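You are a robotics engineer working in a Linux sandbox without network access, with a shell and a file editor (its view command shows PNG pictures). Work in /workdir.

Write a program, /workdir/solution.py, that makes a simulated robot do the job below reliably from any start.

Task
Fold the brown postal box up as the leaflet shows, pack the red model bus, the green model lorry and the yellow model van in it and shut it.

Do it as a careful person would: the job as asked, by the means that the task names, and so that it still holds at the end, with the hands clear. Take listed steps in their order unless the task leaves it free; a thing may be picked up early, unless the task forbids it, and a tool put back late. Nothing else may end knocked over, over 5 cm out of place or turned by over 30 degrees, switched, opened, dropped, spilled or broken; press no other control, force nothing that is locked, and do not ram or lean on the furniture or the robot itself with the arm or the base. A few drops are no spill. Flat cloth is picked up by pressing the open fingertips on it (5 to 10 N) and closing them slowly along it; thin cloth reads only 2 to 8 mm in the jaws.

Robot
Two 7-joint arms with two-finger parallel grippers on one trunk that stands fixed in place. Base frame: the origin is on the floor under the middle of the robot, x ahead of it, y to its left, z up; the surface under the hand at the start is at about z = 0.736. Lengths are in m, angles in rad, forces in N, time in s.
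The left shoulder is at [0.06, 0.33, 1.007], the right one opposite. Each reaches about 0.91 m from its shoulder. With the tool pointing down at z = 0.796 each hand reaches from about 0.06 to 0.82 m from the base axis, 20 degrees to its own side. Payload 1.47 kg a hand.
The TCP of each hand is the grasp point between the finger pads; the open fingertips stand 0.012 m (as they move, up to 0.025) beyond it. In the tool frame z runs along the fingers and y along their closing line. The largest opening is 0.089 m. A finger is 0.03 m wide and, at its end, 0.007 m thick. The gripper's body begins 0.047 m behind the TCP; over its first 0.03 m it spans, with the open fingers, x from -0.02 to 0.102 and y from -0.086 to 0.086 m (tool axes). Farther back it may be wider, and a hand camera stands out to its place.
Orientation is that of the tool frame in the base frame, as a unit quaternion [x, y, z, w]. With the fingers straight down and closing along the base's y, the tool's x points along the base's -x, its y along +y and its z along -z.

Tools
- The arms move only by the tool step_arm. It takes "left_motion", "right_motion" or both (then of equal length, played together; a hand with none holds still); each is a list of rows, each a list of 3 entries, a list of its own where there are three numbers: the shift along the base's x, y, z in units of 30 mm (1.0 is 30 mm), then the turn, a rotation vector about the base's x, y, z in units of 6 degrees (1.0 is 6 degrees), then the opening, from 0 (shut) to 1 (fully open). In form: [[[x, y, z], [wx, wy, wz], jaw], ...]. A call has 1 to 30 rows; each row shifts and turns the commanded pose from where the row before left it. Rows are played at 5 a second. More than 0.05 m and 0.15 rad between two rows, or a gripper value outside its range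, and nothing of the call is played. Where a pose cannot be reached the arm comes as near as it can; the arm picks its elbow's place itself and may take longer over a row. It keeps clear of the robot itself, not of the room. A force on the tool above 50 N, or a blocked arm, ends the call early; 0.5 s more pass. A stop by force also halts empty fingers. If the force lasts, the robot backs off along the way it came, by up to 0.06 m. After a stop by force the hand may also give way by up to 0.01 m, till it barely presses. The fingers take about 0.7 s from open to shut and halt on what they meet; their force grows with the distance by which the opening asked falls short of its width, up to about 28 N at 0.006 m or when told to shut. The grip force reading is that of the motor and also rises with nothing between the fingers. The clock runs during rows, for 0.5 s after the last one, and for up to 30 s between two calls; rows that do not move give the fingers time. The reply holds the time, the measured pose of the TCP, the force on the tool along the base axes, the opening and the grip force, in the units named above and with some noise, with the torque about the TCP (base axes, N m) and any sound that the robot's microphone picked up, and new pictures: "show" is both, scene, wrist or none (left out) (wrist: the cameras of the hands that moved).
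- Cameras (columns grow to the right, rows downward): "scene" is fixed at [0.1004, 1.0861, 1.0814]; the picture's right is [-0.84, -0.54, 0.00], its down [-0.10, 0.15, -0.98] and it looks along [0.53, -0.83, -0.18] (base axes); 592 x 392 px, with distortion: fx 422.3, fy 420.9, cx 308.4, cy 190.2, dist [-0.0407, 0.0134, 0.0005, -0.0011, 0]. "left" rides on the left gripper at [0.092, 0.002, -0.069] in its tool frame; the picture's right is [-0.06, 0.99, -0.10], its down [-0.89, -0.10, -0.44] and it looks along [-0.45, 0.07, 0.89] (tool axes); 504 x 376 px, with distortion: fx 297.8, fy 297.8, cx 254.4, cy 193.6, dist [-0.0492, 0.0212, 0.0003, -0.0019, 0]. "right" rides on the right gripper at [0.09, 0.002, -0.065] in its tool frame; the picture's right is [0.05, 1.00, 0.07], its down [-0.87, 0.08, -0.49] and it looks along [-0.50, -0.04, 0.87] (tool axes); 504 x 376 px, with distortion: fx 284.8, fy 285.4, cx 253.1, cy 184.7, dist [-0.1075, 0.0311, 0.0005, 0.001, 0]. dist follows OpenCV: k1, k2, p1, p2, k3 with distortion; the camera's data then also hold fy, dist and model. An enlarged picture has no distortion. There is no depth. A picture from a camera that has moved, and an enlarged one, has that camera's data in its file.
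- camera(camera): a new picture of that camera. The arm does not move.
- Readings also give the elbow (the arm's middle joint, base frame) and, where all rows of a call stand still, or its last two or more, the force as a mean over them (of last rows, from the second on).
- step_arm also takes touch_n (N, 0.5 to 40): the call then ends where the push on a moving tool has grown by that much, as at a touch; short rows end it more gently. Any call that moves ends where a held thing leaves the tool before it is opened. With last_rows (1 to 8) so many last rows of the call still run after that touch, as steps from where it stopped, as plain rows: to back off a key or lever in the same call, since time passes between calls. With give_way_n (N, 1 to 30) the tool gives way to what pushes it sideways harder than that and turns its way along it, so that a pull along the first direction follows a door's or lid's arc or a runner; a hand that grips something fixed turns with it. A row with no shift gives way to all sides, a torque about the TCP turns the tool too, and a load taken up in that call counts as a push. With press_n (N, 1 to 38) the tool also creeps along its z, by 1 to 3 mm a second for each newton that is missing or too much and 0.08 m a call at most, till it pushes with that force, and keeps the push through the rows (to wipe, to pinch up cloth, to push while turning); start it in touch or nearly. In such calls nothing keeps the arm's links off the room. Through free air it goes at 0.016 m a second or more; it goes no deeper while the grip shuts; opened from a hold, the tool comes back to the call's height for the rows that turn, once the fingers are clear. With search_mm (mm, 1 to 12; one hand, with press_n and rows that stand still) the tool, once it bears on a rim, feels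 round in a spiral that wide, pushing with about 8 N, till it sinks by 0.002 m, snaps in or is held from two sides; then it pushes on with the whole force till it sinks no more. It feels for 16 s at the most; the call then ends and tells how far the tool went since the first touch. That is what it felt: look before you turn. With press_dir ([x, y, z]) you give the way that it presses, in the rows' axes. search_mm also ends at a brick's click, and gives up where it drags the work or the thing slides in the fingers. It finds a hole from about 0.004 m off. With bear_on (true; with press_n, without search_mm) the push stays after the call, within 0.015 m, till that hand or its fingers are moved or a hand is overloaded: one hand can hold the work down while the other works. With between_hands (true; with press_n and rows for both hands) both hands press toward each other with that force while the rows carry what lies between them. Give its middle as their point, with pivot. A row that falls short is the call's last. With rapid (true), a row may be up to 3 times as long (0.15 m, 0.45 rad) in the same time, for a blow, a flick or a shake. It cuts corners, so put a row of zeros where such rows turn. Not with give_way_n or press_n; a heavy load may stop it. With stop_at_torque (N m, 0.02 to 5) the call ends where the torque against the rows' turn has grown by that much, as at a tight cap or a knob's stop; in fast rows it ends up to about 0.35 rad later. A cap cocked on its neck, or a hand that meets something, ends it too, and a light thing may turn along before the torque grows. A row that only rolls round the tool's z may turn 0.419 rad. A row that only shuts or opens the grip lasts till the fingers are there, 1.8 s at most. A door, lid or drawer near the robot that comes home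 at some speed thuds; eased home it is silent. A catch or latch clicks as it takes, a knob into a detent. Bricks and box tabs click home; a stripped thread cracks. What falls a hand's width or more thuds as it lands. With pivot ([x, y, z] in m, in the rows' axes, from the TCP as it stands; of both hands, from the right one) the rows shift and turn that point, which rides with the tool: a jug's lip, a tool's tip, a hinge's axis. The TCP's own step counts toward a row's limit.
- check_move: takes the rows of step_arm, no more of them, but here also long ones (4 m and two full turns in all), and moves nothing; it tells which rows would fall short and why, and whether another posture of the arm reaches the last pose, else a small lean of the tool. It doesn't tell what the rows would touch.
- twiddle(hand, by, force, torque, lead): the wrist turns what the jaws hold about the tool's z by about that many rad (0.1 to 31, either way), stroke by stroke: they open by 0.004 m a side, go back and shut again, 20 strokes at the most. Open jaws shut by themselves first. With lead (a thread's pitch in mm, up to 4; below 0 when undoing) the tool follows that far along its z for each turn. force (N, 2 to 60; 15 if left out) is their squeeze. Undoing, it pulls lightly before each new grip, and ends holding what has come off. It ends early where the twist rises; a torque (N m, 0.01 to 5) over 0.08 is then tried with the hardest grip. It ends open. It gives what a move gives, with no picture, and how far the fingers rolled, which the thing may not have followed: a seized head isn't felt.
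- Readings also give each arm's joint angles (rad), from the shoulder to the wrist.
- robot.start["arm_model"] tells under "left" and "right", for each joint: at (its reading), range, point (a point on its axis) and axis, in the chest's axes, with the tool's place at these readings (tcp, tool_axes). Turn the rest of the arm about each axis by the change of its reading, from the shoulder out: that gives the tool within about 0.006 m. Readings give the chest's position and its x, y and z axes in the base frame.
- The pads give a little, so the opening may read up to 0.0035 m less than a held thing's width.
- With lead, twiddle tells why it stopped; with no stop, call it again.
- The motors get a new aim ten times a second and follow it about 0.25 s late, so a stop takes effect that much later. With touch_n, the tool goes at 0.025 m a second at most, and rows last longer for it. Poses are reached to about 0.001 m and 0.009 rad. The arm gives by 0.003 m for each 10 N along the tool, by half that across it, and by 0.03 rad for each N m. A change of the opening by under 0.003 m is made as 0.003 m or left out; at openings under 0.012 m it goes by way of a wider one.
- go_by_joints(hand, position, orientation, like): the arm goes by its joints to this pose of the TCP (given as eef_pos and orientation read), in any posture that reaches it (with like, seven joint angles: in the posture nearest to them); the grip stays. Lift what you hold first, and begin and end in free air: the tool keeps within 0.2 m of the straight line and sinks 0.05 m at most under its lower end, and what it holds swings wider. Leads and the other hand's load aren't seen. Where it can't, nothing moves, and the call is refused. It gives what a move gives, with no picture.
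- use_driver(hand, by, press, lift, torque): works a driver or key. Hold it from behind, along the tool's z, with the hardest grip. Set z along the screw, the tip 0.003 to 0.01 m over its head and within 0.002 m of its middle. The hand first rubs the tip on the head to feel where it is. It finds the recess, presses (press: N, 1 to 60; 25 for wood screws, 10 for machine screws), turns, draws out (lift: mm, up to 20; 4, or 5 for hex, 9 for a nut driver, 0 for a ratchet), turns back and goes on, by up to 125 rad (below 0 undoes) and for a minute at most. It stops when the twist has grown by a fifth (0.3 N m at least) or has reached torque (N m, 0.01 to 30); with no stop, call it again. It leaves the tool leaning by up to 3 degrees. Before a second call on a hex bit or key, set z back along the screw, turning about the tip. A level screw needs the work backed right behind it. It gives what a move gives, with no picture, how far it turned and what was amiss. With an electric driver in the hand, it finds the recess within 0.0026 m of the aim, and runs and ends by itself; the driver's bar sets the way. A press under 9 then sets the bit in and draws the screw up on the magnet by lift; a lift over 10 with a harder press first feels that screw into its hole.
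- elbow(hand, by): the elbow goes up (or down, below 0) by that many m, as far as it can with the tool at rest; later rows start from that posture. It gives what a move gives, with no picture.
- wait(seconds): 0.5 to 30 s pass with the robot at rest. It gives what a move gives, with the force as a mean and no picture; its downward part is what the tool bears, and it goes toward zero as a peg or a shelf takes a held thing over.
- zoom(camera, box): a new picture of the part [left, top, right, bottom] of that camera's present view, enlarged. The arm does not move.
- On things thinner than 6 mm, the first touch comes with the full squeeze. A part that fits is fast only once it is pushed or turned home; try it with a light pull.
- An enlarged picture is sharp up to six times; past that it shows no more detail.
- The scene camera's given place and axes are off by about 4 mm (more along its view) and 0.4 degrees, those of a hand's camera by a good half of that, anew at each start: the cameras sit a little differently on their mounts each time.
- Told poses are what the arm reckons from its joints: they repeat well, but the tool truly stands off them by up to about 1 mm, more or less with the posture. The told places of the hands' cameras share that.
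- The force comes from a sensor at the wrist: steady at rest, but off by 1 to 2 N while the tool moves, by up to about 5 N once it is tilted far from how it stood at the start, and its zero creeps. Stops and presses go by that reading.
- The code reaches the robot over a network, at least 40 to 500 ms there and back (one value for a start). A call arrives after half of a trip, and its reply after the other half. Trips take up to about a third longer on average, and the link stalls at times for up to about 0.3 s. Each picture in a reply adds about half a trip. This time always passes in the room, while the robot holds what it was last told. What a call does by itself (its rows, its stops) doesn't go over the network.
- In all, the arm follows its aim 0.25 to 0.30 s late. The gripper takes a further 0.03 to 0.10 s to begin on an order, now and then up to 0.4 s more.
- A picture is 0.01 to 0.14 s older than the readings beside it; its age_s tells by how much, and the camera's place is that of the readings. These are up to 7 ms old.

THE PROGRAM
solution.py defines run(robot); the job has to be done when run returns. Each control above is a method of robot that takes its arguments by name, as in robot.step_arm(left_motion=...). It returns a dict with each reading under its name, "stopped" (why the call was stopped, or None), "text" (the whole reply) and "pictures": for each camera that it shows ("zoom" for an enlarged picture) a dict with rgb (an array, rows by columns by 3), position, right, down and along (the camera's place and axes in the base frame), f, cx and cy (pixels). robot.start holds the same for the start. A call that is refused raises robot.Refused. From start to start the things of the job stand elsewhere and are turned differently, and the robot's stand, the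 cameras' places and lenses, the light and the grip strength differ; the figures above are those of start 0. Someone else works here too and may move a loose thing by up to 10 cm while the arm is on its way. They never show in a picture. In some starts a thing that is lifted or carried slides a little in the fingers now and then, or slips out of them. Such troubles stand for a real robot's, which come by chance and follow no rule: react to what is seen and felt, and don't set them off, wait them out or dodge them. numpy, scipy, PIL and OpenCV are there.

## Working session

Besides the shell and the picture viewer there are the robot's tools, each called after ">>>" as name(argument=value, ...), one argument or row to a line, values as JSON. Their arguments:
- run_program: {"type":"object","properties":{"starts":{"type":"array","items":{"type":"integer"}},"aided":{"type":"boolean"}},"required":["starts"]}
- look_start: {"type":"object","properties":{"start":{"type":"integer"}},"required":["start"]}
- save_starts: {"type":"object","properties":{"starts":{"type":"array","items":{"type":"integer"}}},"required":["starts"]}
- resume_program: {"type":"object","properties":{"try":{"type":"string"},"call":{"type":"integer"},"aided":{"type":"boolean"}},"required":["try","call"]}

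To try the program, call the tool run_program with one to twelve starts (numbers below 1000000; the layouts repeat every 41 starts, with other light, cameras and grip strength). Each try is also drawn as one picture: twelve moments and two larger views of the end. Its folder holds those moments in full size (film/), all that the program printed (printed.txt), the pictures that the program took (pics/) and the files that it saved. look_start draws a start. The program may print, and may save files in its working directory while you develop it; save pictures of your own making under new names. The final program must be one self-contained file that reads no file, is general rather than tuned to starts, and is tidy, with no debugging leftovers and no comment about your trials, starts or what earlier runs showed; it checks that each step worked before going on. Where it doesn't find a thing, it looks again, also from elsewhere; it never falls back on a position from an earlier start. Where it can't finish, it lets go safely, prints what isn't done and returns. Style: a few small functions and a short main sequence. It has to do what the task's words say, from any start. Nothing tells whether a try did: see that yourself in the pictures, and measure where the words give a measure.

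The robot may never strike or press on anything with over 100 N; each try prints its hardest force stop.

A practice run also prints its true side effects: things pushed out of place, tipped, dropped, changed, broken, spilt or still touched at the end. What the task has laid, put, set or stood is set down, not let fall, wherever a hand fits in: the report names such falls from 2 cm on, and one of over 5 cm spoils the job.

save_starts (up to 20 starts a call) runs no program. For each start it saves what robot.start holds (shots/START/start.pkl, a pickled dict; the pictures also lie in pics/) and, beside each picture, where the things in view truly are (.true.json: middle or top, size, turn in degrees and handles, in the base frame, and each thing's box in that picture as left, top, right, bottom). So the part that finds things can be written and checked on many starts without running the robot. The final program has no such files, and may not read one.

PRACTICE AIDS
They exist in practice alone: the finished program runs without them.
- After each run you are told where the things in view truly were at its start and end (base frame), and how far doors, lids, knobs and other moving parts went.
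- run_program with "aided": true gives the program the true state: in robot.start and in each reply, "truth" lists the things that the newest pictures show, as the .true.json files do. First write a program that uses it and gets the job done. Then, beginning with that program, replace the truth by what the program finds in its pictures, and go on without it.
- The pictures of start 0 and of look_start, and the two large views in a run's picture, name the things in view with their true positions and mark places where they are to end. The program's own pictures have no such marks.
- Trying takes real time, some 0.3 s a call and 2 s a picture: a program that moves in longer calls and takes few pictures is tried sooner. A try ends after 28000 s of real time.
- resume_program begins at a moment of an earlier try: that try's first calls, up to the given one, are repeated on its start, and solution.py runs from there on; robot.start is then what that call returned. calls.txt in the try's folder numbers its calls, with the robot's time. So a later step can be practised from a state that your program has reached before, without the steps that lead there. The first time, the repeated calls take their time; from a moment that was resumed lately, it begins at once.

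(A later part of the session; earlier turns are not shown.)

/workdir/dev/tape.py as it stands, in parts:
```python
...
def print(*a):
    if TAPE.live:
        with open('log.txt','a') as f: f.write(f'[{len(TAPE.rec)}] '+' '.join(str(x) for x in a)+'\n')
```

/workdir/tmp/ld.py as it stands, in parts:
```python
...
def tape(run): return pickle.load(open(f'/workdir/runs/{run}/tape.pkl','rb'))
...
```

```bash
cd /workdir && cat src/d_see.py src/e_map.py src/f_plan.py
```

```text
# ---------------------------------------------------------------- seeing

CELL = 4
MAP = np.stack(np.meshgrid(np.arange(100, 960, CELL), np.arange(-560, 720, CELL), indexing='ij'), -1)


def filled(shape, polygons):
    mask = np.zeros(shape[:2], np.uint8)
    for polygon in polygons:
        cv2.fillPoly(mask, [np.round(np.clip(polygon, -4000, 4000) * 8).astype(np.int32)], 1, shift=3)
    return mask


def sample(image, pixels, outside=0.):
    pixels = np.asarray(pixels, np.float32)
    return cv2.remap(image.astype(np.float32), pixels[..., 0], pixels[..., 1], cv2.INTER_LINEAR, borderValue=[outside] * 3)


class Picture:
    """A hand camera's picture. card is +1 where it is brown, -1 where it is not and 0 where it is black."""

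    def __init__(self, hand, data):
        self.hand, self.data = hand, data
        self.eye = np.array(data['position']) * 1000
        self.axes = np.array([data['right'], data['down'], data['along']])
        self.rgb = cv2.GaussianBlur(np.asarray(data['rgb'], np.float32), (0, 0), .8)
        red, blue = self.rgb[..., 0], self.rgb[..., 2]
        self.warmth = (red - blue) / (red + blue + 10)
        self.card = np.clip((self.warmth - .14) / .05, -1, 1) * (self.rgb.max(2) > 36)

    def project(self, points, mount=np.zeros(6)):
        """Pixels of base-frame points; mount is the camera's shift and turn from its told place."""
        seen = ((points - self.eye) @ self.axes.T - mount[:3]) @ Rotation.from_rotvec(mount[3:], degrees=True).as_matrix()
        x, y = np.moveaxis(seen[..., :2] / np.maximum(seen[..., 2:], 5), -1, 0)
        k1, k2, p1, p2 = self.data.get('dist', np.zeros(4))[:4]
        r2 = np.minimum(x * x + y * y, 2)
        gain = 1 + k1 * r2 + k2 * r2 ** 2 + 2 * (p1 * y + p2 * x) * (r2 < 2)
        return np.stack([self.data['cx'] + self.data['f'] * (x * gain + p2 * r2),
                         self.data['cy'] + self.data.get('fy', self.data['f']) * (y * gain + p1 * r2)], -1)

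    def from_above(self, image, z, grid=MAP, mount=np.zeros(6)):
        return sample(image, self.project(np.insert(grid.astype(float), 2, z, -1), mount))


def search_box(box, pictures, yaws):
    """Puts the box where its silhouette best covers the brown in the pictures."""
    maps = [np.pad(p.from_above(p.card, box['z']), 80) for p in pictures]
    here, best = np.array([box['x'], box['y']]), (-np.inf,)
    for yaw in yaws:
        score = 0
        for picture, brown in zip(pictures, maps):
            eye = picture.eye
            shadows = [eye[:2] + (f[:, :2] - eye[:2]) * (eye[2] - box['z']) / (eye[2] - f[:, 2:])
                       for f in Box(box, yaw=yaw).faces(eye)]
            inside = filled((161, 161), [(s - here)[:, ::-1] / CELL + 80 for s in shadows]).astype(np.float32)
            score = score + cv2.matchTemplate(brown, 2 * inside - cv2.dilate(inside, np.ones((11, 11))), cv2.TM_CCORR)
        best = max(best, (score.max(), *MAP[np.unravel_index(score.argmax(), score.shape)], yaw))
    box['x'], box['y'], box['yaw'] = best[1:]


def match_outline(box, picture, mount, reach):
    """Points of the box's silhouette and, across it, where the card is seen to end; also how many were sought."""
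    mask = filled(picture.card.shape, [picture.project(f, mount) for f in box.faces(picture.eye)])
    steps = np.arange(-reach - 3, reach + 3.1, .5)
    matches, sought = [], 0
    for name in PANELS:
        corners = box.face(name, picture.eye)
        runs = [np.linspace(a, b, int(np.linalg.norm(b - a) / 5) + 2) for a, b in zip(corners, np.roll(corners, -1, 0))]
        ends = np.stack([np.vstack([r[:-1] for r in runs]), np.vstack([r[1:] for r in runs])])
        a, b = (picture.project(box.folded(name, e), mount) for e in ends)
        at, normal = (a + b) / 2, turned(b - a, 90) / (np.linalg.norm(b - a, axis=1, keepdims=True) + 1e-9)
        behind, ahead = sample(mask, [at - 2.5 * normal, at + 2.5 * normal], np.nan)
        normal *= np.where(behind > ahead, 1, -1)[:, None]
        lines = at[:, None] + steps[:, None] * normal[:, None]
        rgb, warmth = sample(picture.rgb, lines, np.nan), sample(picture.warmth, lines)
        free = (abs(behind - ahead) > .9) & (sample(mask, lines[:, steps > 3]).max(1) < .5)
        free &= (rgb[:, [0, -1]].max(2).min(1) > 36) & np.isfinite(rgb).all((1, 2))
        fall = -ndimage.gaussian_filter1d(np.nan_to_num(rgb[..., 0] - rgb[..., 2]), 1.5, order=1)
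        peak, row = fall[:, 6:-6].argmax(1) + 6, np.arange(len(at))
        found = free & (warmth[row, peak - 6] - warmth[row, peak + 6] > .1)
        sought += free.sum()
        if found.any():
            matches.append((picture, name, ends.mean(0)[found], lines[row, peak][found], normal[found]))
    return matches, sought


def fit_box(box, mounts, pictures, loose, mount_play=0):
    """Fits the entries of box named in loose (name: how far off it may be) to the card's outline.

    With mount_play the cameras' mounts are fitted too. Returns the share of the outline that agrees.
    """
    first = np.array([box[k] for k in loose] + [v for h in SIDE for v in mounts[h] if mount_play], float)
    spread = np.array(list(loose.values()) + ([3, 3, 3, .3, .3, .3] * 2 if mount_play else []), float)

    def misses(change):
        values = first + change * spread
        box.update(zip(loose, values))
        mounts.update(zip(SIDE, values[len(loose):].reshape(-1, 6)))
        return np.concatenate([((p.project(box.folded(name, points), mounts[p.hand]) - seen) * normal).sum(1)
                               for p, name, points, seen, normal in matches] + [2 * change])

    change = np.zeros(len(first))
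    for reach in (12, 6, 4):
        found = [match_outline(box, p, mounts[p.hand], reach) for p in pictures]
        matches = [m for f in found for m in f[0]]
        change = least_squares(misses, change, loss='cauchy', f_scale=reach / 5, max_nfev=8).x
    return (abs(misses(change)[:-len(change)]) < 2).sum() / max(sum(f[1] for f in found), 40)


def front_edge(steps, views):
    """The line x = a + b y, farthest from the robot, along which the views agree that the shade steps."""
    offsets, slopes, y = np.arange(130, 470, 2), np.arange(-.2, .2, .005), np.arange(-320, 480, CELL)
    x = offsets[:, None, None] + slopes[:, None] * y
    cells = (np.stack(np.broadcast_arrays(y, x), -1).reshape(-1, len(y), 2) - MAP[0, 0, ::-1]) / CELL
    support = (sample(steps, cells).sum(1) / (sample(views, cells).sum(1) + 60)).reshape(x.shape[:2])
    best = support.max(1)
    row = np.flatnonzero((best == ndimage.maximum_filter1d(best, 15)) & (best > .6 * best.max()))[-1]
    return offsets[row], slopes[support[row].argmax()]


def map_table(box, pictures):
    """Finds the table's front edge and whatever stands on it: what most views show as brown or sharp."""
    marks = steps = views = 0
    for hand in SIDE:
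        own = [p for p in pictures if p.hand == hand]
        fingers = ndimage.binary_dilation(np.max([p.rgb.max(2) for p in own], 0) < 60, iterations=8)
        for p in own:
            view = ndimage.binary_erosion(p.from_above(~fingers, box['z']) > .99, iterations=2) * 1
            shade = p.from_above(np.log(cv2.GaussianBlur(p.rgb, (0, 0), 1) + 20), box['z'])
            along, across = (abs(ndimage.gaussian_filter(shade, (.7, .7, 0), o)).max(2) for o in ((1, 0, 0), (0, 1, 0)))
            sharp = ndimage.white_tophat(np.hypot(along, across), 5)
            marks += view * ((sharp > .04) | (p.from_above(p.warmth, box['z']) > .22))
            steps += view * np.minimum(sharp / .02, 1) * (along > 2 * across)
            views += view
    blank = filled(MAP.shape, [(f[:, :2] - MAP[0, 0])[:, ::-1] / CELL for f in box.faces(pictures[0].eye)])
    beside = ~ndimage.binary_dilation(blank, iterations=3)
    edge = front_edge(steps * beside, views * beside)
    taken = (2 * marks > views) & beside & (MAP[..., 0] > edge[0] + edge[1] * MAP[..., 1] + 14)
    areas = ndimage.label(ndimage.distance_transform_edt(~taken, CELL) > 40)[0]
    free = ndimage.distance_transform_edt(areas != np.median(areas[blank > 0]), CELL) < 40
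    return Table(edge, ndimage.distance_transform_edt(free, CELL) - ndimage.distance_transform_edt(~free, CELL))


# ---------------------------------------------------------------- where to work

class Table:
    def __init__(self, edge, room):
        self.edge, self.room = edge, room

    def depth(self, xy):
        """How far points are behind the front edge."""
        return xy[..., 0] - self.edge[0] - self.edge[1] * xy[..., 1]

    def clearance(self, xy):
        return ndimage.map_coordinates(self.room, np.moveaxis((xy - MAP[0, 0]) / CELL, -1, 0), order=1, mode='nearest')


def around(*left_half):
    corners = np.array(both_ways(*left_half), float)
    return np.vstack([np.linspace(a, b, int(np.linalg.norm(b - a) / 25) + 1, endpoint=False)
                      for a, b in zip(corners, np.roll(corners, -1, 0))])


def placed(places, points):
    """Box-frame points in the base frame, for each place [x, y, yaw]."""
    return places[..., None, :2] + turned(points, places[..., None, 2])


BLANK = around((-180, 82), (-127, 126), (-107, 137), (107, 137), (233, 125), (298, 66))
TRAY = around((-73, 88), (130, 88), (177, 125), (233, 125), (298, 66))

# For each stage: the card's outline, further room for the hands, the farthest and nearest places of
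# each wrist, the X that must be on the table, and the Xs at which a hand can slide the card.
Stage = namedtuple('Stage', 'outline room left right supported handles')
WALLS = Stage(BLANK, around((-140, 168), (140, 168)), [(-215, 38), (-215, -10), (126, 111)], [(126, -111), (112, -78)], -132, (190, -125))
WINGS = Stage(TRAY, around((165, 165), (230, 165)), [(200, 163), (190, 107)], [(200, -163), (190, -107)], 0, (190,))
BACK = Stage(TRAY, around((298, 30), (335, 30)), [(340, 0)], [(-70, -55)], -50, (190,))
SHUT = Stage(TRAY * (.8, .8), around((-73, 130), (73, 130)), [(-165, 10), (200, 10)], [(200, -60)], -90, (0,))


def overreach(places, hand, wrists):
    distance = np.linalg.norm(placed(places, wrists) - SHOULDER[hand], axis=-1)
    return np.maximum(distance - 705, 255 - distance).max(-1)


def strain(table, stage, places):
    """By how many mm each place falls short of the stage's needs; below 0 it has that much to spare."""
    faults = [6 - table.clearance(placed(places, np.vstack([stage.outline, stage.room]))).min(-1),
              overreach(places, 'left', stage.left), overreach(places, 'right', stage.right),
              -table.depth(placed(places, [(stage.supported, 0)]))[..., 0], 3 * (abs(places[..., 2]) - 26)]
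    if stage is WALLS:
        # A finger can't get under the inner wall's end if that lies right on the table's edge.
        faults.append(13 - abs(table.depth(placed(places, [(-179, -10)]))[..., 0]))
    return np.max(faults, 0)


def best_place(table, stage, now):
    yaws = [now[2]] if stage is SHUT else np.arange(-21, 22, 3)
    places = np.stack(np.meshgrid(np.arange(340, 640, 4), np.arange(-60, 300, 8), yaws), -1).reshape(-1, 3)
    costs = np.maximum(strain(table, stage, places), -15) + .15 * abs(places[:, 2])
    return places[(costs + .01 * np.linalg.norm(places[:, :2] - now[:2], axis=1)).argmin()]


def best_slide(table, stage, now, goal):
    """A shift, a turn about the card's middle and a shift, as (hand, X of its fingers, places on the way)."""
    middles = [placed(place, [(59, 0)])[0] for place in (now, goal)]
    spots = np.stack(np.meshgrid(np.arange(380, 700, 12), np.arange(-100, 400, 12)), -1).reshape(-1, 1, 2)
    spots = np.vstack([spots, [[middles[1]]]])
    first, turn, last = (np.clip(np.linspace(0, 3, 37) - k, 0, 1)[:, None] for k in range(3))
    yaws = now[2] + turn * (goal[2] - now[2]) + 0 * spots[..., :1]
    xy = middles[0] + first * (spots - middles[0]) + last * (middles[1] - spots)
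    ways = np.concatenate([xy - turned((59, 0), yaws[..., 0]), yaws], -1)
    outline = placed(ways, stage.outline)
    costs = (np.maximum(15 - table.clearance(outline).min(-1), 0) ** 2).mean(1)
    costs += .1 * np.maximum(-table.depth(outline).min(-1), 0).mean(1) + .01 * np.linalg.norm(np.diff(xy, axis=1), axis=2).sum(1)
    options = []
    for hand, handle in product(SIDE, stage.handles):
        faults = np.maximum(overreach(ways, hand, [(handle, 0)]) + 15, 55 - table.depth(placed(ways, [(handle, 0)]))[..., 0])
        total = costs + 5 * np.maximum(faults.max(1), 0) + .01 * faults.max(1)
        options.append((total.min(), hand, handle, ways[total.argmin()]))
    return min(options, key=lambda option: option[0])[1:]
```

```bash
cd /workdir && cat dev/m2.py dev/aid.py dev/tape.py dev/common.py
```

```text
import re
import numpy as np
import cv2
from scipy.spatial.transform import Rotation as Rot

SIDE = {'left': 1, 'right': -1}
OTHER = {'left': 'right', 'right': 'left'}
FULL = 88.8
DOWN = np.diag([-1., 1., -1.])


def turn2(deg):
    c, s = np.cos(np.radians(deg)), np.sin(np.radians(deg))
    return np.array([[c, -s], [s, c]])


def tool_axes(pose):
    lean = Rot.from_rotvec([-pose[5], pose[4], 0], degrees=True)
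    return (lean * Rot.from_euler('z', pose[3], degrees=True)).as_matrix() @ DOWN


def tip_length(gap):
    return np.sqrt(55 ** 2 - (gap / 2 - 9) ** 2) - 30.2


def tcp(pose):
    return pose[:3] - tool_axes(pose)[:, 2] * tip_length(pose[6])


class Frame:
    def __init__(self, x, y, z, yaw):
        self.o, self.yaw = np.array([x, y, z], float), yaw

    def point(self, p):
        p = np.asarray(p, float)
        return self.o + np.concatenate([p[..., :2] @ turn2(self.yaw).T, p[..., 2:]], -1)

    def local(self, p):
        p = np.asarray(p, float) - self.o
        return np.concatenate([p[..., :2] @ turn2(self.yaw), p[..., 2:]], -1)

    def pose(self, p, yaw=0, lean=(0, 0), gap=0, pad=None):
        pose = np.array([*self.point(p), yaw + self.yaw, *(turn2(self.yaw) @ lean), gap])
        if pad is not None:
            across = tool_axes(pose)[:, 1]
            pose[:3] -= across * gap / 2 * np.sign(across[:2] @ turn2(self.yaw) @ pad)
        return pose


class Arms:
    def __init__(self, robot):
        self.robot, self.last, self.heard = robot, robot.start, []
        self.aim = {h: np.zeros(7) for h in SIDE}
        self.aim = {h: self.measured(h) for h in SIDE}
        self.loaded, self.holding = set(), False

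    def measured(self, hand):
        axes = Rot.from_quat(self.last[hand + '_orientation']).as_matrix()
        gap = self.last[hand + '_width'] * 1000
        up = -axes[:, 2]
        lean = up[:2] * np.degrees(np.arccos(min(up[2], 1))) / max(np.hypot(*up[:2]), 1e-9)
        pose = np.array([0, 0, 0, self.aim[hand][3], *lean, gap])
        rest = tool_axes(pose).T @ axes
        pose[3] -= np.degrees(np.arctan2(rest[1, 0], rest[0, 0]))
        pose[:3] = np.array(self.last[hand + '_eef_pos']) * 1000 - up * tip_length(gap)
        return pose

    def force(self, hand):
        return np.array(self.last[hand + '_ft_force'])

    def resync(self, hand):
        pose, gap = self.measured(hand), self.aim[hand][6]
        pose[:3] += tool_axes(pose)[:, 2] * (tip_length(gap) - tip_length(pose[6]))
        pose[6] = gap
        self.aim[hand] = pose

    def move(self, step=40, **kw):
        ways = {h: np.vstack([self.aim[h], kw.pop(h)]) for h in SIDE if h in kw}
        legs = max(len(w) for w in ways.values())
        ways = {h: np.vstack([w] + [w[-1]] * (legs - len(w))) for h, w in ways.items()}
        poses = {h: [] for h in ways}
        for i in range(legs - 1):
            change = [w[i + 1] - w[i] for w in ways.values()]
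            n = max(1, *(int(np.ceil(max(np.linalg.norm(d[:3]) / step, np.linalg.norm(d[3:6]) / 7.5, abs(d[6]) / min(20, 2 * step)))) for d in change))
            for h, w in ways.items():
                poses[h] += list(np.linspace(w[i], w[i + 1], n + 1)[1:])
        while poses[h]:
            rows = {h + '_motion': [self.row(h, p) for p in poses[h][:30]] for h in ways}
            self.last = self.robot.step_arm(**rows, **kw)
            note(self)
            done, why = 30, self.last['stopped']
            if why or 'out of reach' in self.last['text']:
                for hand in SIDE:
                    self.resync(hand)
                if self.holding or 'left the tool' not in str(why):
                    return False
                done = int(re.search(r'stopped in row (\d+)', self.last['text']).group(1)) - 1
            poses = {h: p[done:] for h, p in poses.items()}
        return True

    def row(self, hand, pose):
        old, self.aim[hand] = self.aim[hand], pose
        turn = Rot.from_matrix(tool_axes(pose) @ tool_axes(old).T).as_rotvec(degrees=True)
        return [((tcp(pose) - tcp(old)) / 30).tolist(), (turn / 6).tolist(), float(np.clip(pose[6] / FULL, 0, 1))]

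    def go(self, hand, *way, **kw):
        return self.move(**{hand: list(way)}, **kw)


def raised(pose, dz):
    return pose + [0, 0, dz, 0, 0, 0, 0]


def at_height(pose, z):
    return raised(pose, z - pose[2])

PB = 'brown postal box'
def things(a): return {t['name']: t for t in a.last.get('truth', [])}
def truebox(a):
    T = things(a)
    M={'':(0,0),' back wall':(71.5,0),' front wall':(-71.5,0),' left side':(0,86.5),' right side':(0,-86.5)}
    a=np.array([M[k] for k in M if PB+k in T]); b=np.array([T[PB+k].get('pivot',T[PB+k]['centre'])[:2] for k in M if PB+k in T])*1000
    A=a-a.mean(0);B=b-b.mean(0); th=np.degrees(np.arctan2((A[:,0]*B[:,1]-A[:,1]*B[:,0]).sum(),(A*B).sum()))
    c=b.mean(0)-turn2(th)@a.mean(0)
    return Frame(c[0],c[1],T[PB]['centre'][2]*1000-1.5,th)
SH={'left side':'LS','right side':'RS','left front ear':'LFE','right front ear':'RFE','left back ear':'LBE','right back ear':'RBE','front wall':'FW','wall top':'WT','inner wall':'IW','back wall':'BW','lid':'LID','lid flap':'FL','left lid wing':'LW','right lid wing':'RW'}
def angles(a, only=None):
    T = things(a)
    s = ' '.join(f"{v}={T[PB+' '+k]['now']:.0f}" for k, v in SH.items() if PB + ' ' + k in T and abs(T[PB+' '+k]['now'])>0.5 and (not only or v in only))
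    if PB in T:
        B=truebox(a); s += f" box {B.o[0]:.0f} {B.o[1]:.0f} {B.yaw:.1f}" + (f" tilt {T[PB]['tilt']}" if T[PB]['tilt'] else '')
    return s
ONLY=None
def rep(a, B, tag, *hands):
    o = f'{tag}:'
    f = lambda v: ','.join(f'{x:.0f}' for x in v)
    for h in hands:
        m = a.measured(h); F = a.force(h); F[:2] = F[:2] @ turn2(B.yaw)
        o += f" {h[0]} {f(B.local(m[:3]))} e {f(B.local(m[:3])-B.local(a.aim[h][:3]))} F {','.join(f'{x:.1f}' for x in F)} w{m[6]:.0f}"
    print(o, '|', angles(a, ONLY))
KNOWN=('clock','left_','right_','chest','left joints','right joints','stops so far','hardest')
def note(a):
    for l in a.last['text'].split('\n'):
        if not l.startswith(KNOWN) and 'changed by as' not in l: print('   !', l[:170])
def zoomat(a, p, w):
    cam = a.robot.start['pictures']['scene']
    d = np.array(p) / 1000 - cam['position']; z = d @ cam['along']
    u = cam['cx'] + cam['f'] * (d @ cam['right']) / z; v = cam['cy'] + cam['f'] * (d @ cam['down']) / z
    w = w / 1000 * cam['f'] / z
    a.robot.zoom(camera='scene', box=[max(0,int(u - w)), max(0,int(v - w * 2 / 3)), min(591,int(u + w)), min(391,int(v + w * 2 / 3))])

import pickle, traceback
class Tape:
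    """Development only: records replies, and replays those of an earlier try up to the resumed call."""
    def __init__(s, robot, resume=None):
        s.robot = robot; s.Refused = robot.Refused; s.rec = []; s.old = []; s.start = robot.start
        if resume:
            s.start, rec = pickle.load(open(f'/workdir/runs/{resume[0]}/tape.pkl', 'rb')); s.old = rec[:resume[1]]
    @property
    def live(s): return len(s.rec) >= len(s.old)
    def __getattr__(s, name):
        def call(**kw):
            if len(s.rec) < len(s.old):
                n, k, r = s.old[len(s.rec)]
                assert n == name, (len(s.rec), n, name)
                for m in ('left_motion', 'right_motion'):
                    if m in k or m in kw:
                        a = np.array([[*x[0], *x[1], x[2]] for x in k[m]]); c = np.array([[*x[0], *x[1], x[2]] for x in kw[m]])
                        assert a.shape == c.shape and abs(a - c).max() < .02, ('tape differs at call', len(s.rec) + 1)
            else:
                r = getattr(s.robot, name)(**kw)
            s.rec.append((name, kw, r))
            return r
        return call
_run = run
def run(robot):
    global TAPE
    TAPE = t = Tape(robot, RESUME)
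    try:
        _run(t)
    except Exception:
        t.old = []
        print(traceback.format_exc()[-1500:])
    pickle.dump((t.start, t.rec), open('tape.pkl', 'wb'))
def print(*a):
    if TAPE.live:
        with open('log.txt','a') as f: f.write(f'[{len(TAPE.rec)}] '+' '.join(str(x) for x in a)+'\n')
import json,pickle,numpy as np,cv2
def truth(s):
    T={}
    for c in ['scene','left','right']:
        for t in json.load(open(f'/workdir/shots/{s}/pics/000_{c}.true.json'))['things']: T[t['name']]=t
    return T
def start(s): return pickle.load(open(f'/workdir/shots/{s}/start.pkl','rb'))
def loadpic(f):
    d=json.load(open(f[:-4]+'.json')); d={k:np.array(v) if isinstance(v,list) else v for k,v in d.items()}
    d['rgb']=cv2.imread(f)[:,:,::-1].copy(); return d
def project(pic,P):
    d=np.asarray(P)-pic['position']; z=d@pic['along']; x=d@pic['right']/z; y=d@pic['down']/z
    k1,k2,p1,p2,k3=pic.get('dist',np.zeros(5)); r2=x*x+y*y; g=1+k1*r2+k2*r2*r2
    u=x*g+2*p1*x*y+p2*(r2+2*x*x); v=y*g+p1*(r2+2*y*y)+2*p2*x*y
    o=np.stack([pic['cx']+pic['f']*u,pic['cy']+pic.get('fy',pic['f'])*v],-1); o[(z<0.01)|(r2>2.5)]=-1e4
    return o
def ray(pic,uv):
    K=np.array([[pic['f'],0,pic['cx']],[0,pic.get('fy',pic['f']),pic['cy']],[0,0,1]])
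    n=cv2.undistortPoints(np.array(uv,float).reshape(-1,1,2),K,np.array(pic.get('dist',np.zeros(5)),float)).reshape(-1,2)
    return n[:,:1]*pic['right']+n[:,1:]*pic['down']+pic['along']
def boxpose(T):
    P='brown postal box'
    M={'':(0,0),' back wall':(97.3,0),' front wall':(-97.4,0),' inner wall':(-154.7,0),' left back ear':(96.7,112),' right back ear':(96.7,-112),' left front ear':(-97.55,111.9),' right front ear':(-97.55,-111.9),' left side':(0,112.2),' right side':(0,-112.2),' lid':(189.1,0),' wall top':(-126.1,0)}
    a=np.array([M[k] for k in M if P+k in T])/1000; b=np.array([T[P+k]['centre'][:2] for k in M if P+k in T])
    A=a-a.mean(0);B=b-b.mean(0); th=np.arctan2((A[:,0]*B[:,1]-A[:,1]*B[:,0]).sum(),(A*B).sum())
    R=np.array([[np.cos(th),-np.sin(th)],[np.sin(th),np.cos(th)]]); c=b.mean(0)-R@a.mean(0)
    z=(T[P]['foot_top_z'][0]+T[P]['foot_top_z'][1]-.003+T[P]['centre'][2]-.0015)/3
    return c[0],c[1],th,z
def ortho(pic,o,ex,ey,w,h):
    i,j=np.meshgrid(np.arange(w),np.arange(h)); P=o+i[...,None]*ex+j[...,None]*ey
    uv=project(pic,P).astype(np.float32); return cv2.remap(pic['rgb'],uv[...,0],uv[...,1],cv2.INTER_CUBIC)
```

```bash
cd /workdir && cat dev/f1.py dev/f2.py dev/f3.py dev/f4.py
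```

```text
def retrue(a, B):
    B2 = truebox(a); B.o[:2] = B2.o[:2]; B.yaw = B2.yaw

def unpin(a, h):
    p = a.measured(h); p[6] = a.aim[h][6]
    a.go(h, at_height(p, a.aim[h][2] + 14), at_height(p, a.aim[h][2] + 30), step=8)
    a.resync(h); a.loaded.discard(h)

def hop(a, B, clear=95, **goal):
    z = B.o[2] + clear
    for h in a.loaded & set(goal):
        unpin(a, h)
    a.move(**{h: [at_height(a.aim[h], max(z, a.aim[h][2])), at_height(p, max(z, p[2])), p] for h, p in goal.items()}, step=30)

def pin(a, B, h, force=28, pull=(0, 0)):
    p = at_height(a.aim[h], B.o[2] + 6)
    out = (p[:2] - [60, SIDE[h] * 330]) / 1000
    deep = raised(p, -force / 2.4); deep[:2] -= .4 * force * out
    a.go(h, p, deep, step=5)
    for k in range(2):
        p = a.aim[h].copy(); p[:2] += 0.6 * (a.force(h)[:2] + turn2(B.yaw) @ pull)
        a.go(h, p, p, p, press_n=force, bear_on=True, press_dir=[0, 0, -1])
    a.loaded.add(h); retrue(a, B)
    rep(a, B, 'pin', h)

def cs(t):
    return np.cos(np.radians(t)), np.sin(np.radians(t))

class Crease:
    def __init__(self, box, point, out, yaw, reach=0):
        self.box, self.point, self.out, self.yaw, self.reach = box, np.array(point), np.array(out), yaw, reach
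    def at(self, out, z, lean=6, gap=44):
        return self.box.pose([*(self.point + self.out * out), z], self.yaw, self.out * lean, gap, self.out)
    def arc(self, t, F0=12):
        F = np.interp(t, [35, 70], [F0, 10]); c, s = cs(t)
        return self.at(self.reach * c + s - F * c / 1.3, 1 + (self.reach + 1) * s - c - F * s / 2.8, np.interp(t, [60, 150], [6, 28]), np.interp(t, [60, 130], [44, 20]))

def fold_flat(a, B, h, c, angle, hold=5, F0=12):
    R = c.reach
    a.resync(h); a.go(h, c.at(R + 4, 6), c.at(R + 4, -1), c.at(R + 4, -1), raised(c.arc(0, F0), -1), step=4); rep(a, B, 'edge', h)
    a.go(h, *[c.arc(t, F0) for t in range(5, 91, 5)], step=6); rep(a, B, '90', h)
    a.go(h, *[c.arc(t) for t in np.linspace(96, angle, 10)], step=8); rep(a, B, 'over', h)
    a.last = a.robot.wait(seconds=hold); rep(a, B, 'held', h)
    a.go(h, c.arc(125), c.at(0, R - 8, 15, 30), c.at(30, R - 5, 6, 60), step=10); rep(a, B, 'rest', h)

def holder(B, h):
    s = SIDE[h]
    return B.pose([0, s * 38, 18], s * 270, (0, s * 16), 60)

def lift_side(a, B, h, angle):
    s = SIDE[h]
    c = Crease(B, (0, s * 86.5), (0, s), s * 180, 50.5)
    hop(a, B, **{h: c.at(59, 15), OTHER[h]: holder(B, OTHER[h])})
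    pin(a, B, OTHER[h], 28, (0, 4 * s))
    fold_flat(a, B, h, c, angle)

def ear(a, B, h, e, g):
    s = SIDE[h]
    def corner(t, r=42):
        c, n = cs(t)
        return B.pose([e * (68.2 + r * c + 16), s * (86.5 - r * n + 8 * max(c, 0)), 9], s * 180, (0, 0), 62, (0, -s))
    hop(a, B, 75, **{h: B.pose([e * 120, s * 142, 9], s * 180, (0, 0), 62, (0, -s))})
    shut = B.pose([e * 46, s * 88, 9], s * 180, (0, 0), g, (0, s))
    a.go(h, *[corner(t) for t in (0, 30, 60, 90, 110, 130)], shut, shut, step=9); rep(a, B, 'pinch', h)
    a.go(h, B.pose([e * 90, s * 112, 9], s * 180, (0, 0), 88, (0, s)), step=12); rep(a, B, 'open', h)

def front(a, B):
    h = 'left'
    c = Crease(B, (-129.5, -10), (-1, 0), 270, 47.5)
    hop(a, B, left=c.at(57, 15), right=B.pose([35, -20, 18], -180, (18, 0), 40))
    pin(a, B, 'right', 30, (-5, 0))
    fold_flat(a, B, h, c, 160, 3, 14)
    retrue(a, B)
    c = Crease(B, (-71.5, 10), (-1, 0), 270)
    a.go(h, c.at(78, 25, 0, 50), c.at(57.5, 25, 0, 0), c.at(57.5, 25, 0, 0), step=8); rep(a, B, f'grip', h)
    def car(t):
        l = t / 5
        return c.at(57 * cs(t)[0] - 23 * cs(l)[1], 2 + 23 * cs(l)[0] + 56 * cs(t)[1], -l, 0)
    a.go(h, *[car(t) for t in range(8, 89, 8)], step=9); rep(a, B, f'carry', h)
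    a.go(h, c.at(10, 80, -10, 50), c.at(50, 70, 10, 80), c.at(50, 36, 20, 80), step=12); rep(a, B, f'open', h)

def run(robot):
    a = Arms(robot); B = truebox(a)
    for h, t in (('left', 156), ('right', 162)):
        lift_side(a, B, h, t)
        ear(a, B, h, -1, 17); ear(a, B, h, 1, 17)
    front(a, B)
    return a, B

def roll(a, B):
    h = 'left'
    c = Crease(B, (-71.5, 38), (-1, 0), 270)
    a.go(h, c.at(50, 36, 20, 80), step=15)
    a.go(h, c.at(32, 38, 22, 80), c.at(16, 47, 30, 80), c.at(3.5, 51, 38, 80), c.at(3, 51, 38, 48), c.at(2.5, 48, 12, 44), c.at(2.5, 37, 2, 42), c.at(2.5, 27, 2, 36), step=7); rep(a, B, f'FW', h)
    a.go(h, c.at(2, 21, 2, 24), c.at(1.5, 16, 0, 12), c.at(1.5, 16, 0, 12), step=4); rep(a, B, f'down', h)
    top = lambda z: B.pose([-66, -55, z], -180, (0, -20), 0)
    hop(a, B, 85, right=top(68)); rep(a, B, 'above', h, 'right')
    a.go('right', top(58), step=5)
    for f in (30, 30, 36, 36):
        a.go('right', *[a.aim['right']] * 8, press_n=f, bear_on=True, press_dir=[0, 0, -1]); rep(a, B, 'press', h, 'right')
    a.loaded.add('right')
    a.go(h, c.at(-3.5, 16, 0, 0), c.at(-3.5, 16, 0, 0), step=4); rep(a, B, f'pinch', h, 'right')
    zoomat(a, B.point([-60,40,40]), 100)
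    a.go(h, c.at(18, 16, 0, 50), step=8); rep(a, B, 'open', h, 'right')
    hop(a, B, left=B.pose([0, 100, 150], 180), right=B.pose([0, -150, 150], -180)); rep(a, B, 'free')
    zoomat(a, B.point([-30,0,40]), 130)
run1 = run
def run(robot):
    a, B = run1(robot)
    roll(a, B)
    return a, B

def drag(a, B, h, local, shift):
    hop(a, B, **{h: B.pose([*local, 15], SIDE[h] * 270, (0, SIDE[h] * 10), 0)})
    p = at_height(a.aim[h], B.o[2] - 1); q = p.copy(); q[:2] += shift
    a.go(h, p, p, step=5); rep(a, B, 'drag', h)
    a.go(h, q, q, step=10); rep(a, B, 'drag', h)
    a.go(h, raised(q, 20), step=6); retrue(a, B); rep(a, B, 'dragged', h)

def fold2(a, B, h, c, angle, push=11):
    R = c.reach; out = turn2(B.yaw) @ c.out
    a.resync(h); a.go(h, c.at(R + 7, 6), c.at(R + 7, -1), c.at(R + 7, -1), c.at(R - 9, -1), step=4)
    depth = 9
    for k in range(3):
        rep(a, B, 'edge', h)
        F = a.force(h); load = F[:2] @ out - .4 * F[2]
        if load > push - 1.5: break
        depth += min(push - load, 5); a.go(h, c.at(R - depth, -1), step=3)
    m = a.measured(h)
    give = (m[:2] - a.aim[h][:2]) @ out + (m[6] - 44) / 2
    print('off', round(give - depth, 1), 'give', round(give, 1))
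    def arc(t):
        k, s = cs(t)
        return c.at(give - depth + R * k + s - np.interp(t, [35, 70], [give, 8]) * k, 1 + (R - 2.5) * s - k, np.interp(t, [60, 150], [6, 28]), np.interp(t, [60, 130], [44, 20]))
    a.go(h, *[arc(t) for t in range(5, 46, 5)], step=6); rep(a, B, '45', h)
    a.go(h, *[arc(t) for t in np.linspace(51, angle, int((angle - 45) / 7))], step=8); rep(a, B, 'over', h)

def wing(a, B, h):
    s = SIDE[h]
    c = Crease(B, (205, s * 82), (0, s), s * 180, 43)
    hop(a, B, **{h: c.at(52, 15), OTHER[h]: B.pose([195, -s * 30, 18], -s * 270, (0, -s * 16), 60)})
    pin(a, B, OTHER[h], 26, (0, 4 * s))
    fold2(a, B, h, c, 168); a.last = a.robot.wait(seconds=5)
    a.go(h, c.arc(125), c.at(0, 35, 15, 30), c.at(30, 38, 6, 60), step=10); rep(a, B, 'rest', h)

def back(a, B):
    h = 'left'
    c = Crease(B, (255.7, 0), (1, 0), 270, 42.3)
    hop(a, B, left=c.at(51, 15), right=B.pose([-30, -5, 18], 0, (-8, -10), 0))
    pin(a, B, 'right', 28, (4, 0))
    fold2(a, B, h, c, 128, 10); a.last = a.robot.wait(seconds=4)
    a.go(h, c.at(0, 52, 10, 40), c.at(32, 48, 6, 60), c.at(32, 20, 6, 60), step=10); rep(a, B, 'rest', h)
    retrue(a, B)
    a.go(h, c.at(0, 24, 0, 0), c.at(0, 24, 0, 0), step=8); rep(a, B, f'grip', h)
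    c = Crease(B, (71.5, 0), (1, 0), 270)
    def car(t):
        l = t / 3
        return c.at(184.2 * cs(t)[0] - 22.5 * cs(l)[1], 1.5 + 22.5 * cs(l)[0] + 184.2 * cs(t)[1], -l, 0)
    for t in (30, 60, 90):
        a.go(h, *[car(u) for u in range(t - 25, t + 1, 5)], step=20); rep(a, B, f'carry', h)
    a.last = a.robot.wait(seconds=4)
    zoomat(a, B.point([50,0,90]), 220)
    a.go(h, c.at(20, 210, -10, 60), c.at(40, 240, 0, 60), step=12); rep(a, B, f'open', h)
    zoomat(a, B.point([50,0,90]), 220)

run2 = run
def run(robot):
    global ONLY
    a, B = run2(robot)
    ONLY = ('BW', 'LID', 'FL', 'LW', 'RW')
    drag(a, B, 'right', (0, -10), (-70, 0))
    wing(a, B, 'left'); wing(a, B, 'right'); back(a, B)
    return a, B

def pack(a, B):
    h = 'right'
    hop(a, B, left=B.pose([100, 200, 240], 270))
    for name, spot, yaw in (('red model bus', (44, 0), 90), ('green model lorry', (-14, 30), 0), ('yellow model van', (-14, -30), 0)):
        t = [t for t in a.robot.start['truth'] if t['name'] == name][0]
        M = Frame(t['centre'][0] * 1000, t['centre'][1] * 1000, t['foot_top_z'][0] * 1000, (t['yaw'] + 150) % 180 - 150)
        hop(a, B, 90, right=M.pose([0, 0, 8], gap=46))
        a.go(h, M.pose([0, 0, 6], gap=20), M.pose([0, 0, 6], gap=20), step=6); rep(a, B, 'grip', h)
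        hop(a, B, 90, right=B.pose([*spot, 16], -yaw, gap=20)); rep(a, B, 'above', h)
        a.go(h, B.pose([*spot, 2], -yaw, gap=20), step=2, touch_n=3); rep(a, B, 'down', h)
        p = a.aim[h].copy(); p[6] = 38
        a.go(h, p, p, raised(p, 40), step=8)

def shut(a, B):
    h = 'left'
    c = Crease(B, (71.5, 10), (1, 0), 270)
    up = lambda t, out=1.5: c.at(184.2 * cs(t)[0] + out, 184.2 * cs(t)[1] - np.interp(t, [55, 90], [11, 24]), 0, 84)
    def lid(l, r, lean=0, gap=84):
        k, s = cs(l)
        return c.at(1.5 * k - r * s, 52.6 + r * k + 1.5 * s, -lean, gap)
    retrue(a, B)
    hop(a, B, right=B.pose([-68, -62, 68], -180, (-5, -25), 0))
    a.go('right', raised(a.aim['right'], -12), step=5)
    a.go('right', *[a.aim['right']] * 3, press_n=15, bear_on=True, press_dir=[0, 0, -1]); rep(a, B, 'pin', 'right')
    a.loaded.add('right'); retrue(a, B)
    hop(a, B, 190, left=up(35, 18)); rep(a, B, 'behind', h)
    a.go(h, *[up(t) for t in range(35, 56, 5)], step=18); rep(a, B, 'up', h)
    a.go(h, *[up(t) for t in range(60, 91, 5)], step=18); rep(a, B, 'up', h)
    a.go(h, *[lid(l, 108) for l in range(8, 25, 8)], step=16); rep(a, B, 'lid', h, 'right')
    a.go(h, lid(30, 107), step=16); rep(a, B, 'lid', h, 'right')
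    a.go('right', B.pose([-68, -68, 64], -180, (-5, -27)), B.pose([-68, -110, 70], -180, (-5, -27)), step=8); a.loaded.clear(); a.resync('right'); rep(a, B, 'unpinned', h)
    a.go('right', B.pose([-60, -170, 95], -180, (0, -20)), step=25)
    a.go(h, lid(40, 106), lid(48, 102), step=8); rep(a, B, 'lid', h)
    def tuck(l, f, d, r, deep=0):
        k, s = cs(f)
        u, v = 133 - r + d * k + 1.5 * s, 1.5 + d * s - 1.5 * k
        return lid(l, r, np.degrees(np.arctan2(v, u) + deep / np.hypot(u, v)) + l - 90, np.hypot(u, v))
    B.o = B.point([-5, 0, 0])
    a.go(h, lid(55, 90, -12), lid(58, 84, -24, 80), step=8); rep(a, B, 'lid', h)
    a.go('right', B.pose([130, -150, 80], -180, (20, -10)), B.pose([125, 10, 50], -180, (20, -10)), step=25)
    a.go('right', B.pose([86.5, 10, 38], -180, (20, -10)), step=8); rep(a, B, 'backed', 'right')
    for w in ((58, 45, 28, 84), (58, 65, 28, 84), (58, 85, 28, 84), (60, 108, 28, 84), (68, 108, 28, 84), (76, 107, 27, 84), (80, 100, 20, 84)):
        if not a.go(h, tuck(*w), step=5): break
        rep(a, B, f'tuck {w}', h, 'right')
    zoomat(a, B.point([0,0,60]), 130)
    a.go(h, lid(84, 84, 0, 60), lid(87, 85, -10, 60), step=5); rep(a, B, 'let go', h, 'right')
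    a.go(h, lid(92, 90, -10, 60), step=5); rep(a, B, 'down', h, 'right')
    a.last = a.robot.wait(seconds=5); rep(a, B, 'held', h, 'right')
    zoomat(a, B.point([0,0,60]), 130)
    a.go(h, lid(70, 93, -10, 60), step=5); rep(a, B, 'up', h, 'right')
    a.go('right', B.pose([125, 10, 50], -180, (20, -10)), step=8); rep(a, B, 'unbacked', 'right')
    a.last = a.robot.wait(seconds=10); rep(a, B, 'later')
    zoomat(a, B.point([0,0,40]), 130)

run3 = run
def run(robot):
    a, B = run3(robot)
    pack(a, B); shut(a, B)
    return a, B
```

```bash
cd /workdir && cat tmp/t1.py tmp/t4.py tmp/ld.py lg dev/s1.py; python3 - <<'E'
import pickle
s,rec=pickle.load(open('/workdir/runs/036_start4/tape.pkl','rb'))
import re
for i,(n,k,r) in enumerate(rec):
    if 'heard' in r['text'] or r['stopped']: print(i,[l for l in r['text'].split('\n') if not l.startswith(('left_','right_','chest','clock'))], r['stopped'], [k for k in r if not k.startswith(('left','right'))])
E
```

```text
import sys,time; sys.path.insert(0,'tmp')
from ld import *
from common import boxpose
exec(''.join(open(f'src/{f}.py').read() for f in ('a_head','c_box','d_see')))
out={}
for s in S37:
    st,rec=tape(f'037_start{s}')
    T={t['name']:t for r in [st]+[r[2] for r in rec] for t in r['truth']}
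    x,y,th,z=boxpose(T)
    pics=[Picture(h,r[2]['pictures'][h]) for r in rec[:4] for h in SIDE]
    box=Box(dict.fromkeys(PANELS,0),x=480,y=100,z=741,yaw=0); mounts={h:np.zeros(6) for h in SIDE}
    t0=time.time(); search_box(box,pics,range(-180,180,4)); t1=time.time()
    e=lambda: np.round([box['x']-x*1e3,box['y']-y*1e3,box['z']-z*1e3,box['yaw']-np.degrees(th)],1)
    e0=e()
    q=fit_box(box,mounts,pics,dict(x=20,y=20,z=20,yaw=5)); e1=e(); t2=time.time()
    box['z']=z*1e3
    q2=fit_box(box,mounts,pics,dict(x=20,y=20,yaw=5),1)
    print(s,e0,e1,round(q,2),e(),round(q2,2),np.round(mounts['left'],1),np.round(mounts['right'],1),round(t1-t0,1),round(t2-t1,1),round(time.time()-t2,1))
    out[s]=(dict(box),mounts)
pickle.dump(out,open('tmp/fits.pkl','wb'))
import sys,time; sys.path.insert(0,'tmp')
from ld import *
exec(''.join(open(f'src/{f}.py').read() for f in ('a_head','c_box','d_see','e_map','f_plan')))
F=pickle.load(open('tmp/fits.pkl','rb')); M=pickle.load(open('tmp/maps.pkl','rb')); ims=[]
for s in S37:
    st,rec=tape(f'037_start{s}'); box=Box(F[s][0])
    pics=[Picture(h,r_[2]['pictures'][h]) for r_ in rec[:4] for h in SIDE]
    table=map_table(box,pics); im=M[s][2].copy(); im[table.room<0]//=3
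    now=np.array([box['x'],box['y'],box['yaw']]); o=f'{s}:'; t0=time.time()
    draw=lambda p,pts,c: cv2.polylines(im,[((placed(p,pts)-MAP[0,0])[:,::-1]/CELL).round().astype(np.int32)],True,c,1)
    for stage,c in ((WALLS,(255,0,0)),(WINGS,(0,255,0)),(BACK,(0,0,255)),(SHUT,(255,255,0))):
        goal=best_place(table,stage,now); a,b=strain(table,stage,now),strain(table,stage,goal)
        if a>max(0,b+4):
            h,x,way=best_slide(table,stage,now,goal); ol=placed(way,stage.outline)
            o+=f' | {goal.round().astype(int).tolist()} {b:.0f} {h[0]}{x} cl{table.clearance(ol)[2:].min():.0f} oh{-table.depth(ol).min():.0f} r{overreach(way,h,[(x,0)]).max():.0f}'
            if stage is WALLS:
                for p in way[12:25:4]: draw(p,stage.outline,(255,255,255))
            now=goal; draw(now,stage.outline,c)
        else: o+=f' | ok {a:.0f}'
    print(o,round(time.time()-t0,1)); ims.append(im[::-1,::-1])
mont(ims,4,scale=1.25)
import pickle,sys,numpy as np,cv2
sys.path.insert(0,'/workdir/dev')
S37=[0,12,19,37,39,28,31,35,18,34]
def tape(run): return pickle.load(open(f'/workdir/runs/{run}/tape.pkl','rb'))
def mont(ims,cols,f='tmp/a.png',scale=1):
    ims=[cv2.resize(i,None,fx=scale,fy=scale,interpolation=cv2.INTER_AREA) if scale!=1 else i for i in ims]
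    ims=[np.dstack([i]*3) if i.ndim==2 else i for i in ims]
    while len(ims)%cols: ims.append(ims[0]*0)
    cv2.imwrite(f,np.vstack([np.hstack(ims[i:i+cols]) for i in range(0,len(ims),cols)])[:,:,::-1])
#!/bin/bash
cd /workdir; d=$(ls -d runs/* | tail -1); echo $d; grep -v "changed by as" $d/log.txt; date
z=$(ls $d/pics/*zoom.png 2>/dev/null | tail -${1:-6}); [ -n "$z" ] && python3 tmp/mont.py tmp/a.png ${2:-3} ${3:-0.8} $z
true

def run(robot):
    a = Arms(robot)
    seen = {t['name']: t for t in robot.start['truth']}
    for yaw in (0, 90, 180, 270):
        ok = a.move(**{h: [np.array([480, 20 + 200 * s, 1015, yaw * s, 0, 0, FULL])] for h, s in SIDE.items()}, show='wrist')
        seen.update(things(a))
    c = np.mean([seen[n]['centre'] for n in ('red model bus', 'green model lorry', 'yellow model van')], 0) * 1000
    F = Frame(c[0], c[1], c[2], 0)
    a.move(left=[np.array([400, 350, 1015, 270, 0, 0, FULL])], right=[F.pose([0, 50, 150], -270, (0, 20), FULL)] * 3, show='wrist')
    print(a.last['pictures']['right']['position'], c)
16 ["right joints allow a turn about the tool's z of: [1.396, -5.934]", 'stopped in row 4 (right hand): the held thing left the tool; the commanded pose is now the measured one'] stopped in row 4 (right hand): the held thing left the tool; the commanded pose is now the measured one ['stopped', 'text', 'clock', 'chest position', 'chest axes', 'stopped in row 4 (right hand)', 'truth', 'pictures']
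33 ["left joints allow a turn about the tool's z of: [5.76, -1.745]", 'stopped in row 2 (left hand): the held thing left the tool; the commanded pose is now the measured one'] stopped in row 2 (left hand): the held thing left the tool; the commanded pose is now the measured one ['stopped', 'text', 'clock', 'chest position', 'chest axes', 'stopped in row 2 (left hand)', 'truth', 'pictures']
49 ["left joints allow a turn about the tool's z of: [5.934, -0.873]", 'stopped in row 1 (left hand): the held thing left the tool; the commanded pose is now the measured one'] stopped in row 1 (left hand): the held thing left the tool; the commanded pose is now the measured one ['stopped', 'text', 'clock', 'chest position', 'chest axes', 'stopped in row 1 (left hand)', 'truth', 'pictures']
51 ["right joints allow a turn about the tool's z of: [2.443, -4.189]", 'stopped in row 4 (right hand): the held thing left the tool; the commanded pose is now the measured one'] stopped in row 4 (right hand): the held thing left the tool; the commanded pose is now the measured one ['stopped', 'text', 'clock', 'chest position', 'chest axes', 'stopped in row 4 (right hand)', 'truth', 'pictures']
59 ["left joints allow a turn about the tool's z of: [5.934, -0.873]", 'heard: click, click'] None ['stopped', 'text', 'clock', 'chest position', 'chest axes', 'heard', 'truth', 'pictures']
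79 ["right joints allow a turn about the tool's z of: [1.222, -5.585]", 'stopped in row 4 (right hand): the held thing left the tool; the commanded pose is now the measured one'] stopped in row 4 (right hand): the held thing left the tool; the commanded pose is now the measured one ['stopped', 'text', 'clock', 'chest position', 'chest axes', 'stopped in row 4 (right hand)', 'truth', 'pictures']
91 ["left joints allow a turn about the tool's z of: [5.585, -1.745]", 'stopped in row 4 (left hand): the held thing left the tool; the commanded pose is now the measured one'] stopped in row 4 (left hand): the held thing left the tool; the commanded pose is now the measured one ['stopped', 'text', 'clock', 'chest position', 'chest axes', 'stopped in row 4 (left hand)', 'truth', 'pictures']
116 ["right joints allow a turn about the tool's z of: [4.363, -2.793]", "stopped in row 6 (right hand): the force on the tool changed by as much as was asked; the commanded pose now lies on the row's line, as far along as the tool got"] stopped in row 6 (right hand): the force on the tool changed by as much as was asked; the commanded pose now lies on the row's line, as far along as the tool got ['stopped', 'text', 'clock', 'chest position', 'chest axes', 'stopped in row 6 (right hand)', 'truth', 'pictures']
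121 ["right joints allow a turn about the tool's z of: [5.76, -1.396]", "stopped in row 6 (right hand): the force on the tool changed by as much as was asked; the commanded pose now lies on the row's line, as far along as the tool got"] stopped in row 6 (right hand): the force on the tool changed by as much as was asked; the commanded pose now lies on the row's line, as far along as the tool got ['stopped', 'text', 'clock', 'chest position', 'chest axes', 'stopped in row 6 (right hand)', 'truth', 'pictures']
126 ["right joints allow a turn about the tool's z of: [5.934, -1.396]", "stopped in row 5 (right hand): the force on the tool changed by as much as was asked; the commanded pose now lies on the row's line, as far along as the tool got"] stopped in row 5 (right hand): the force on the tool changed by as much as was asked; the commanded pose now lies on the row's line, as far along as the tool got ['stopped', 'text', 'clock', 'chest position', 'chest axes', 'stopped in row 5 (right hand)', 'truth', 'pictures']
```

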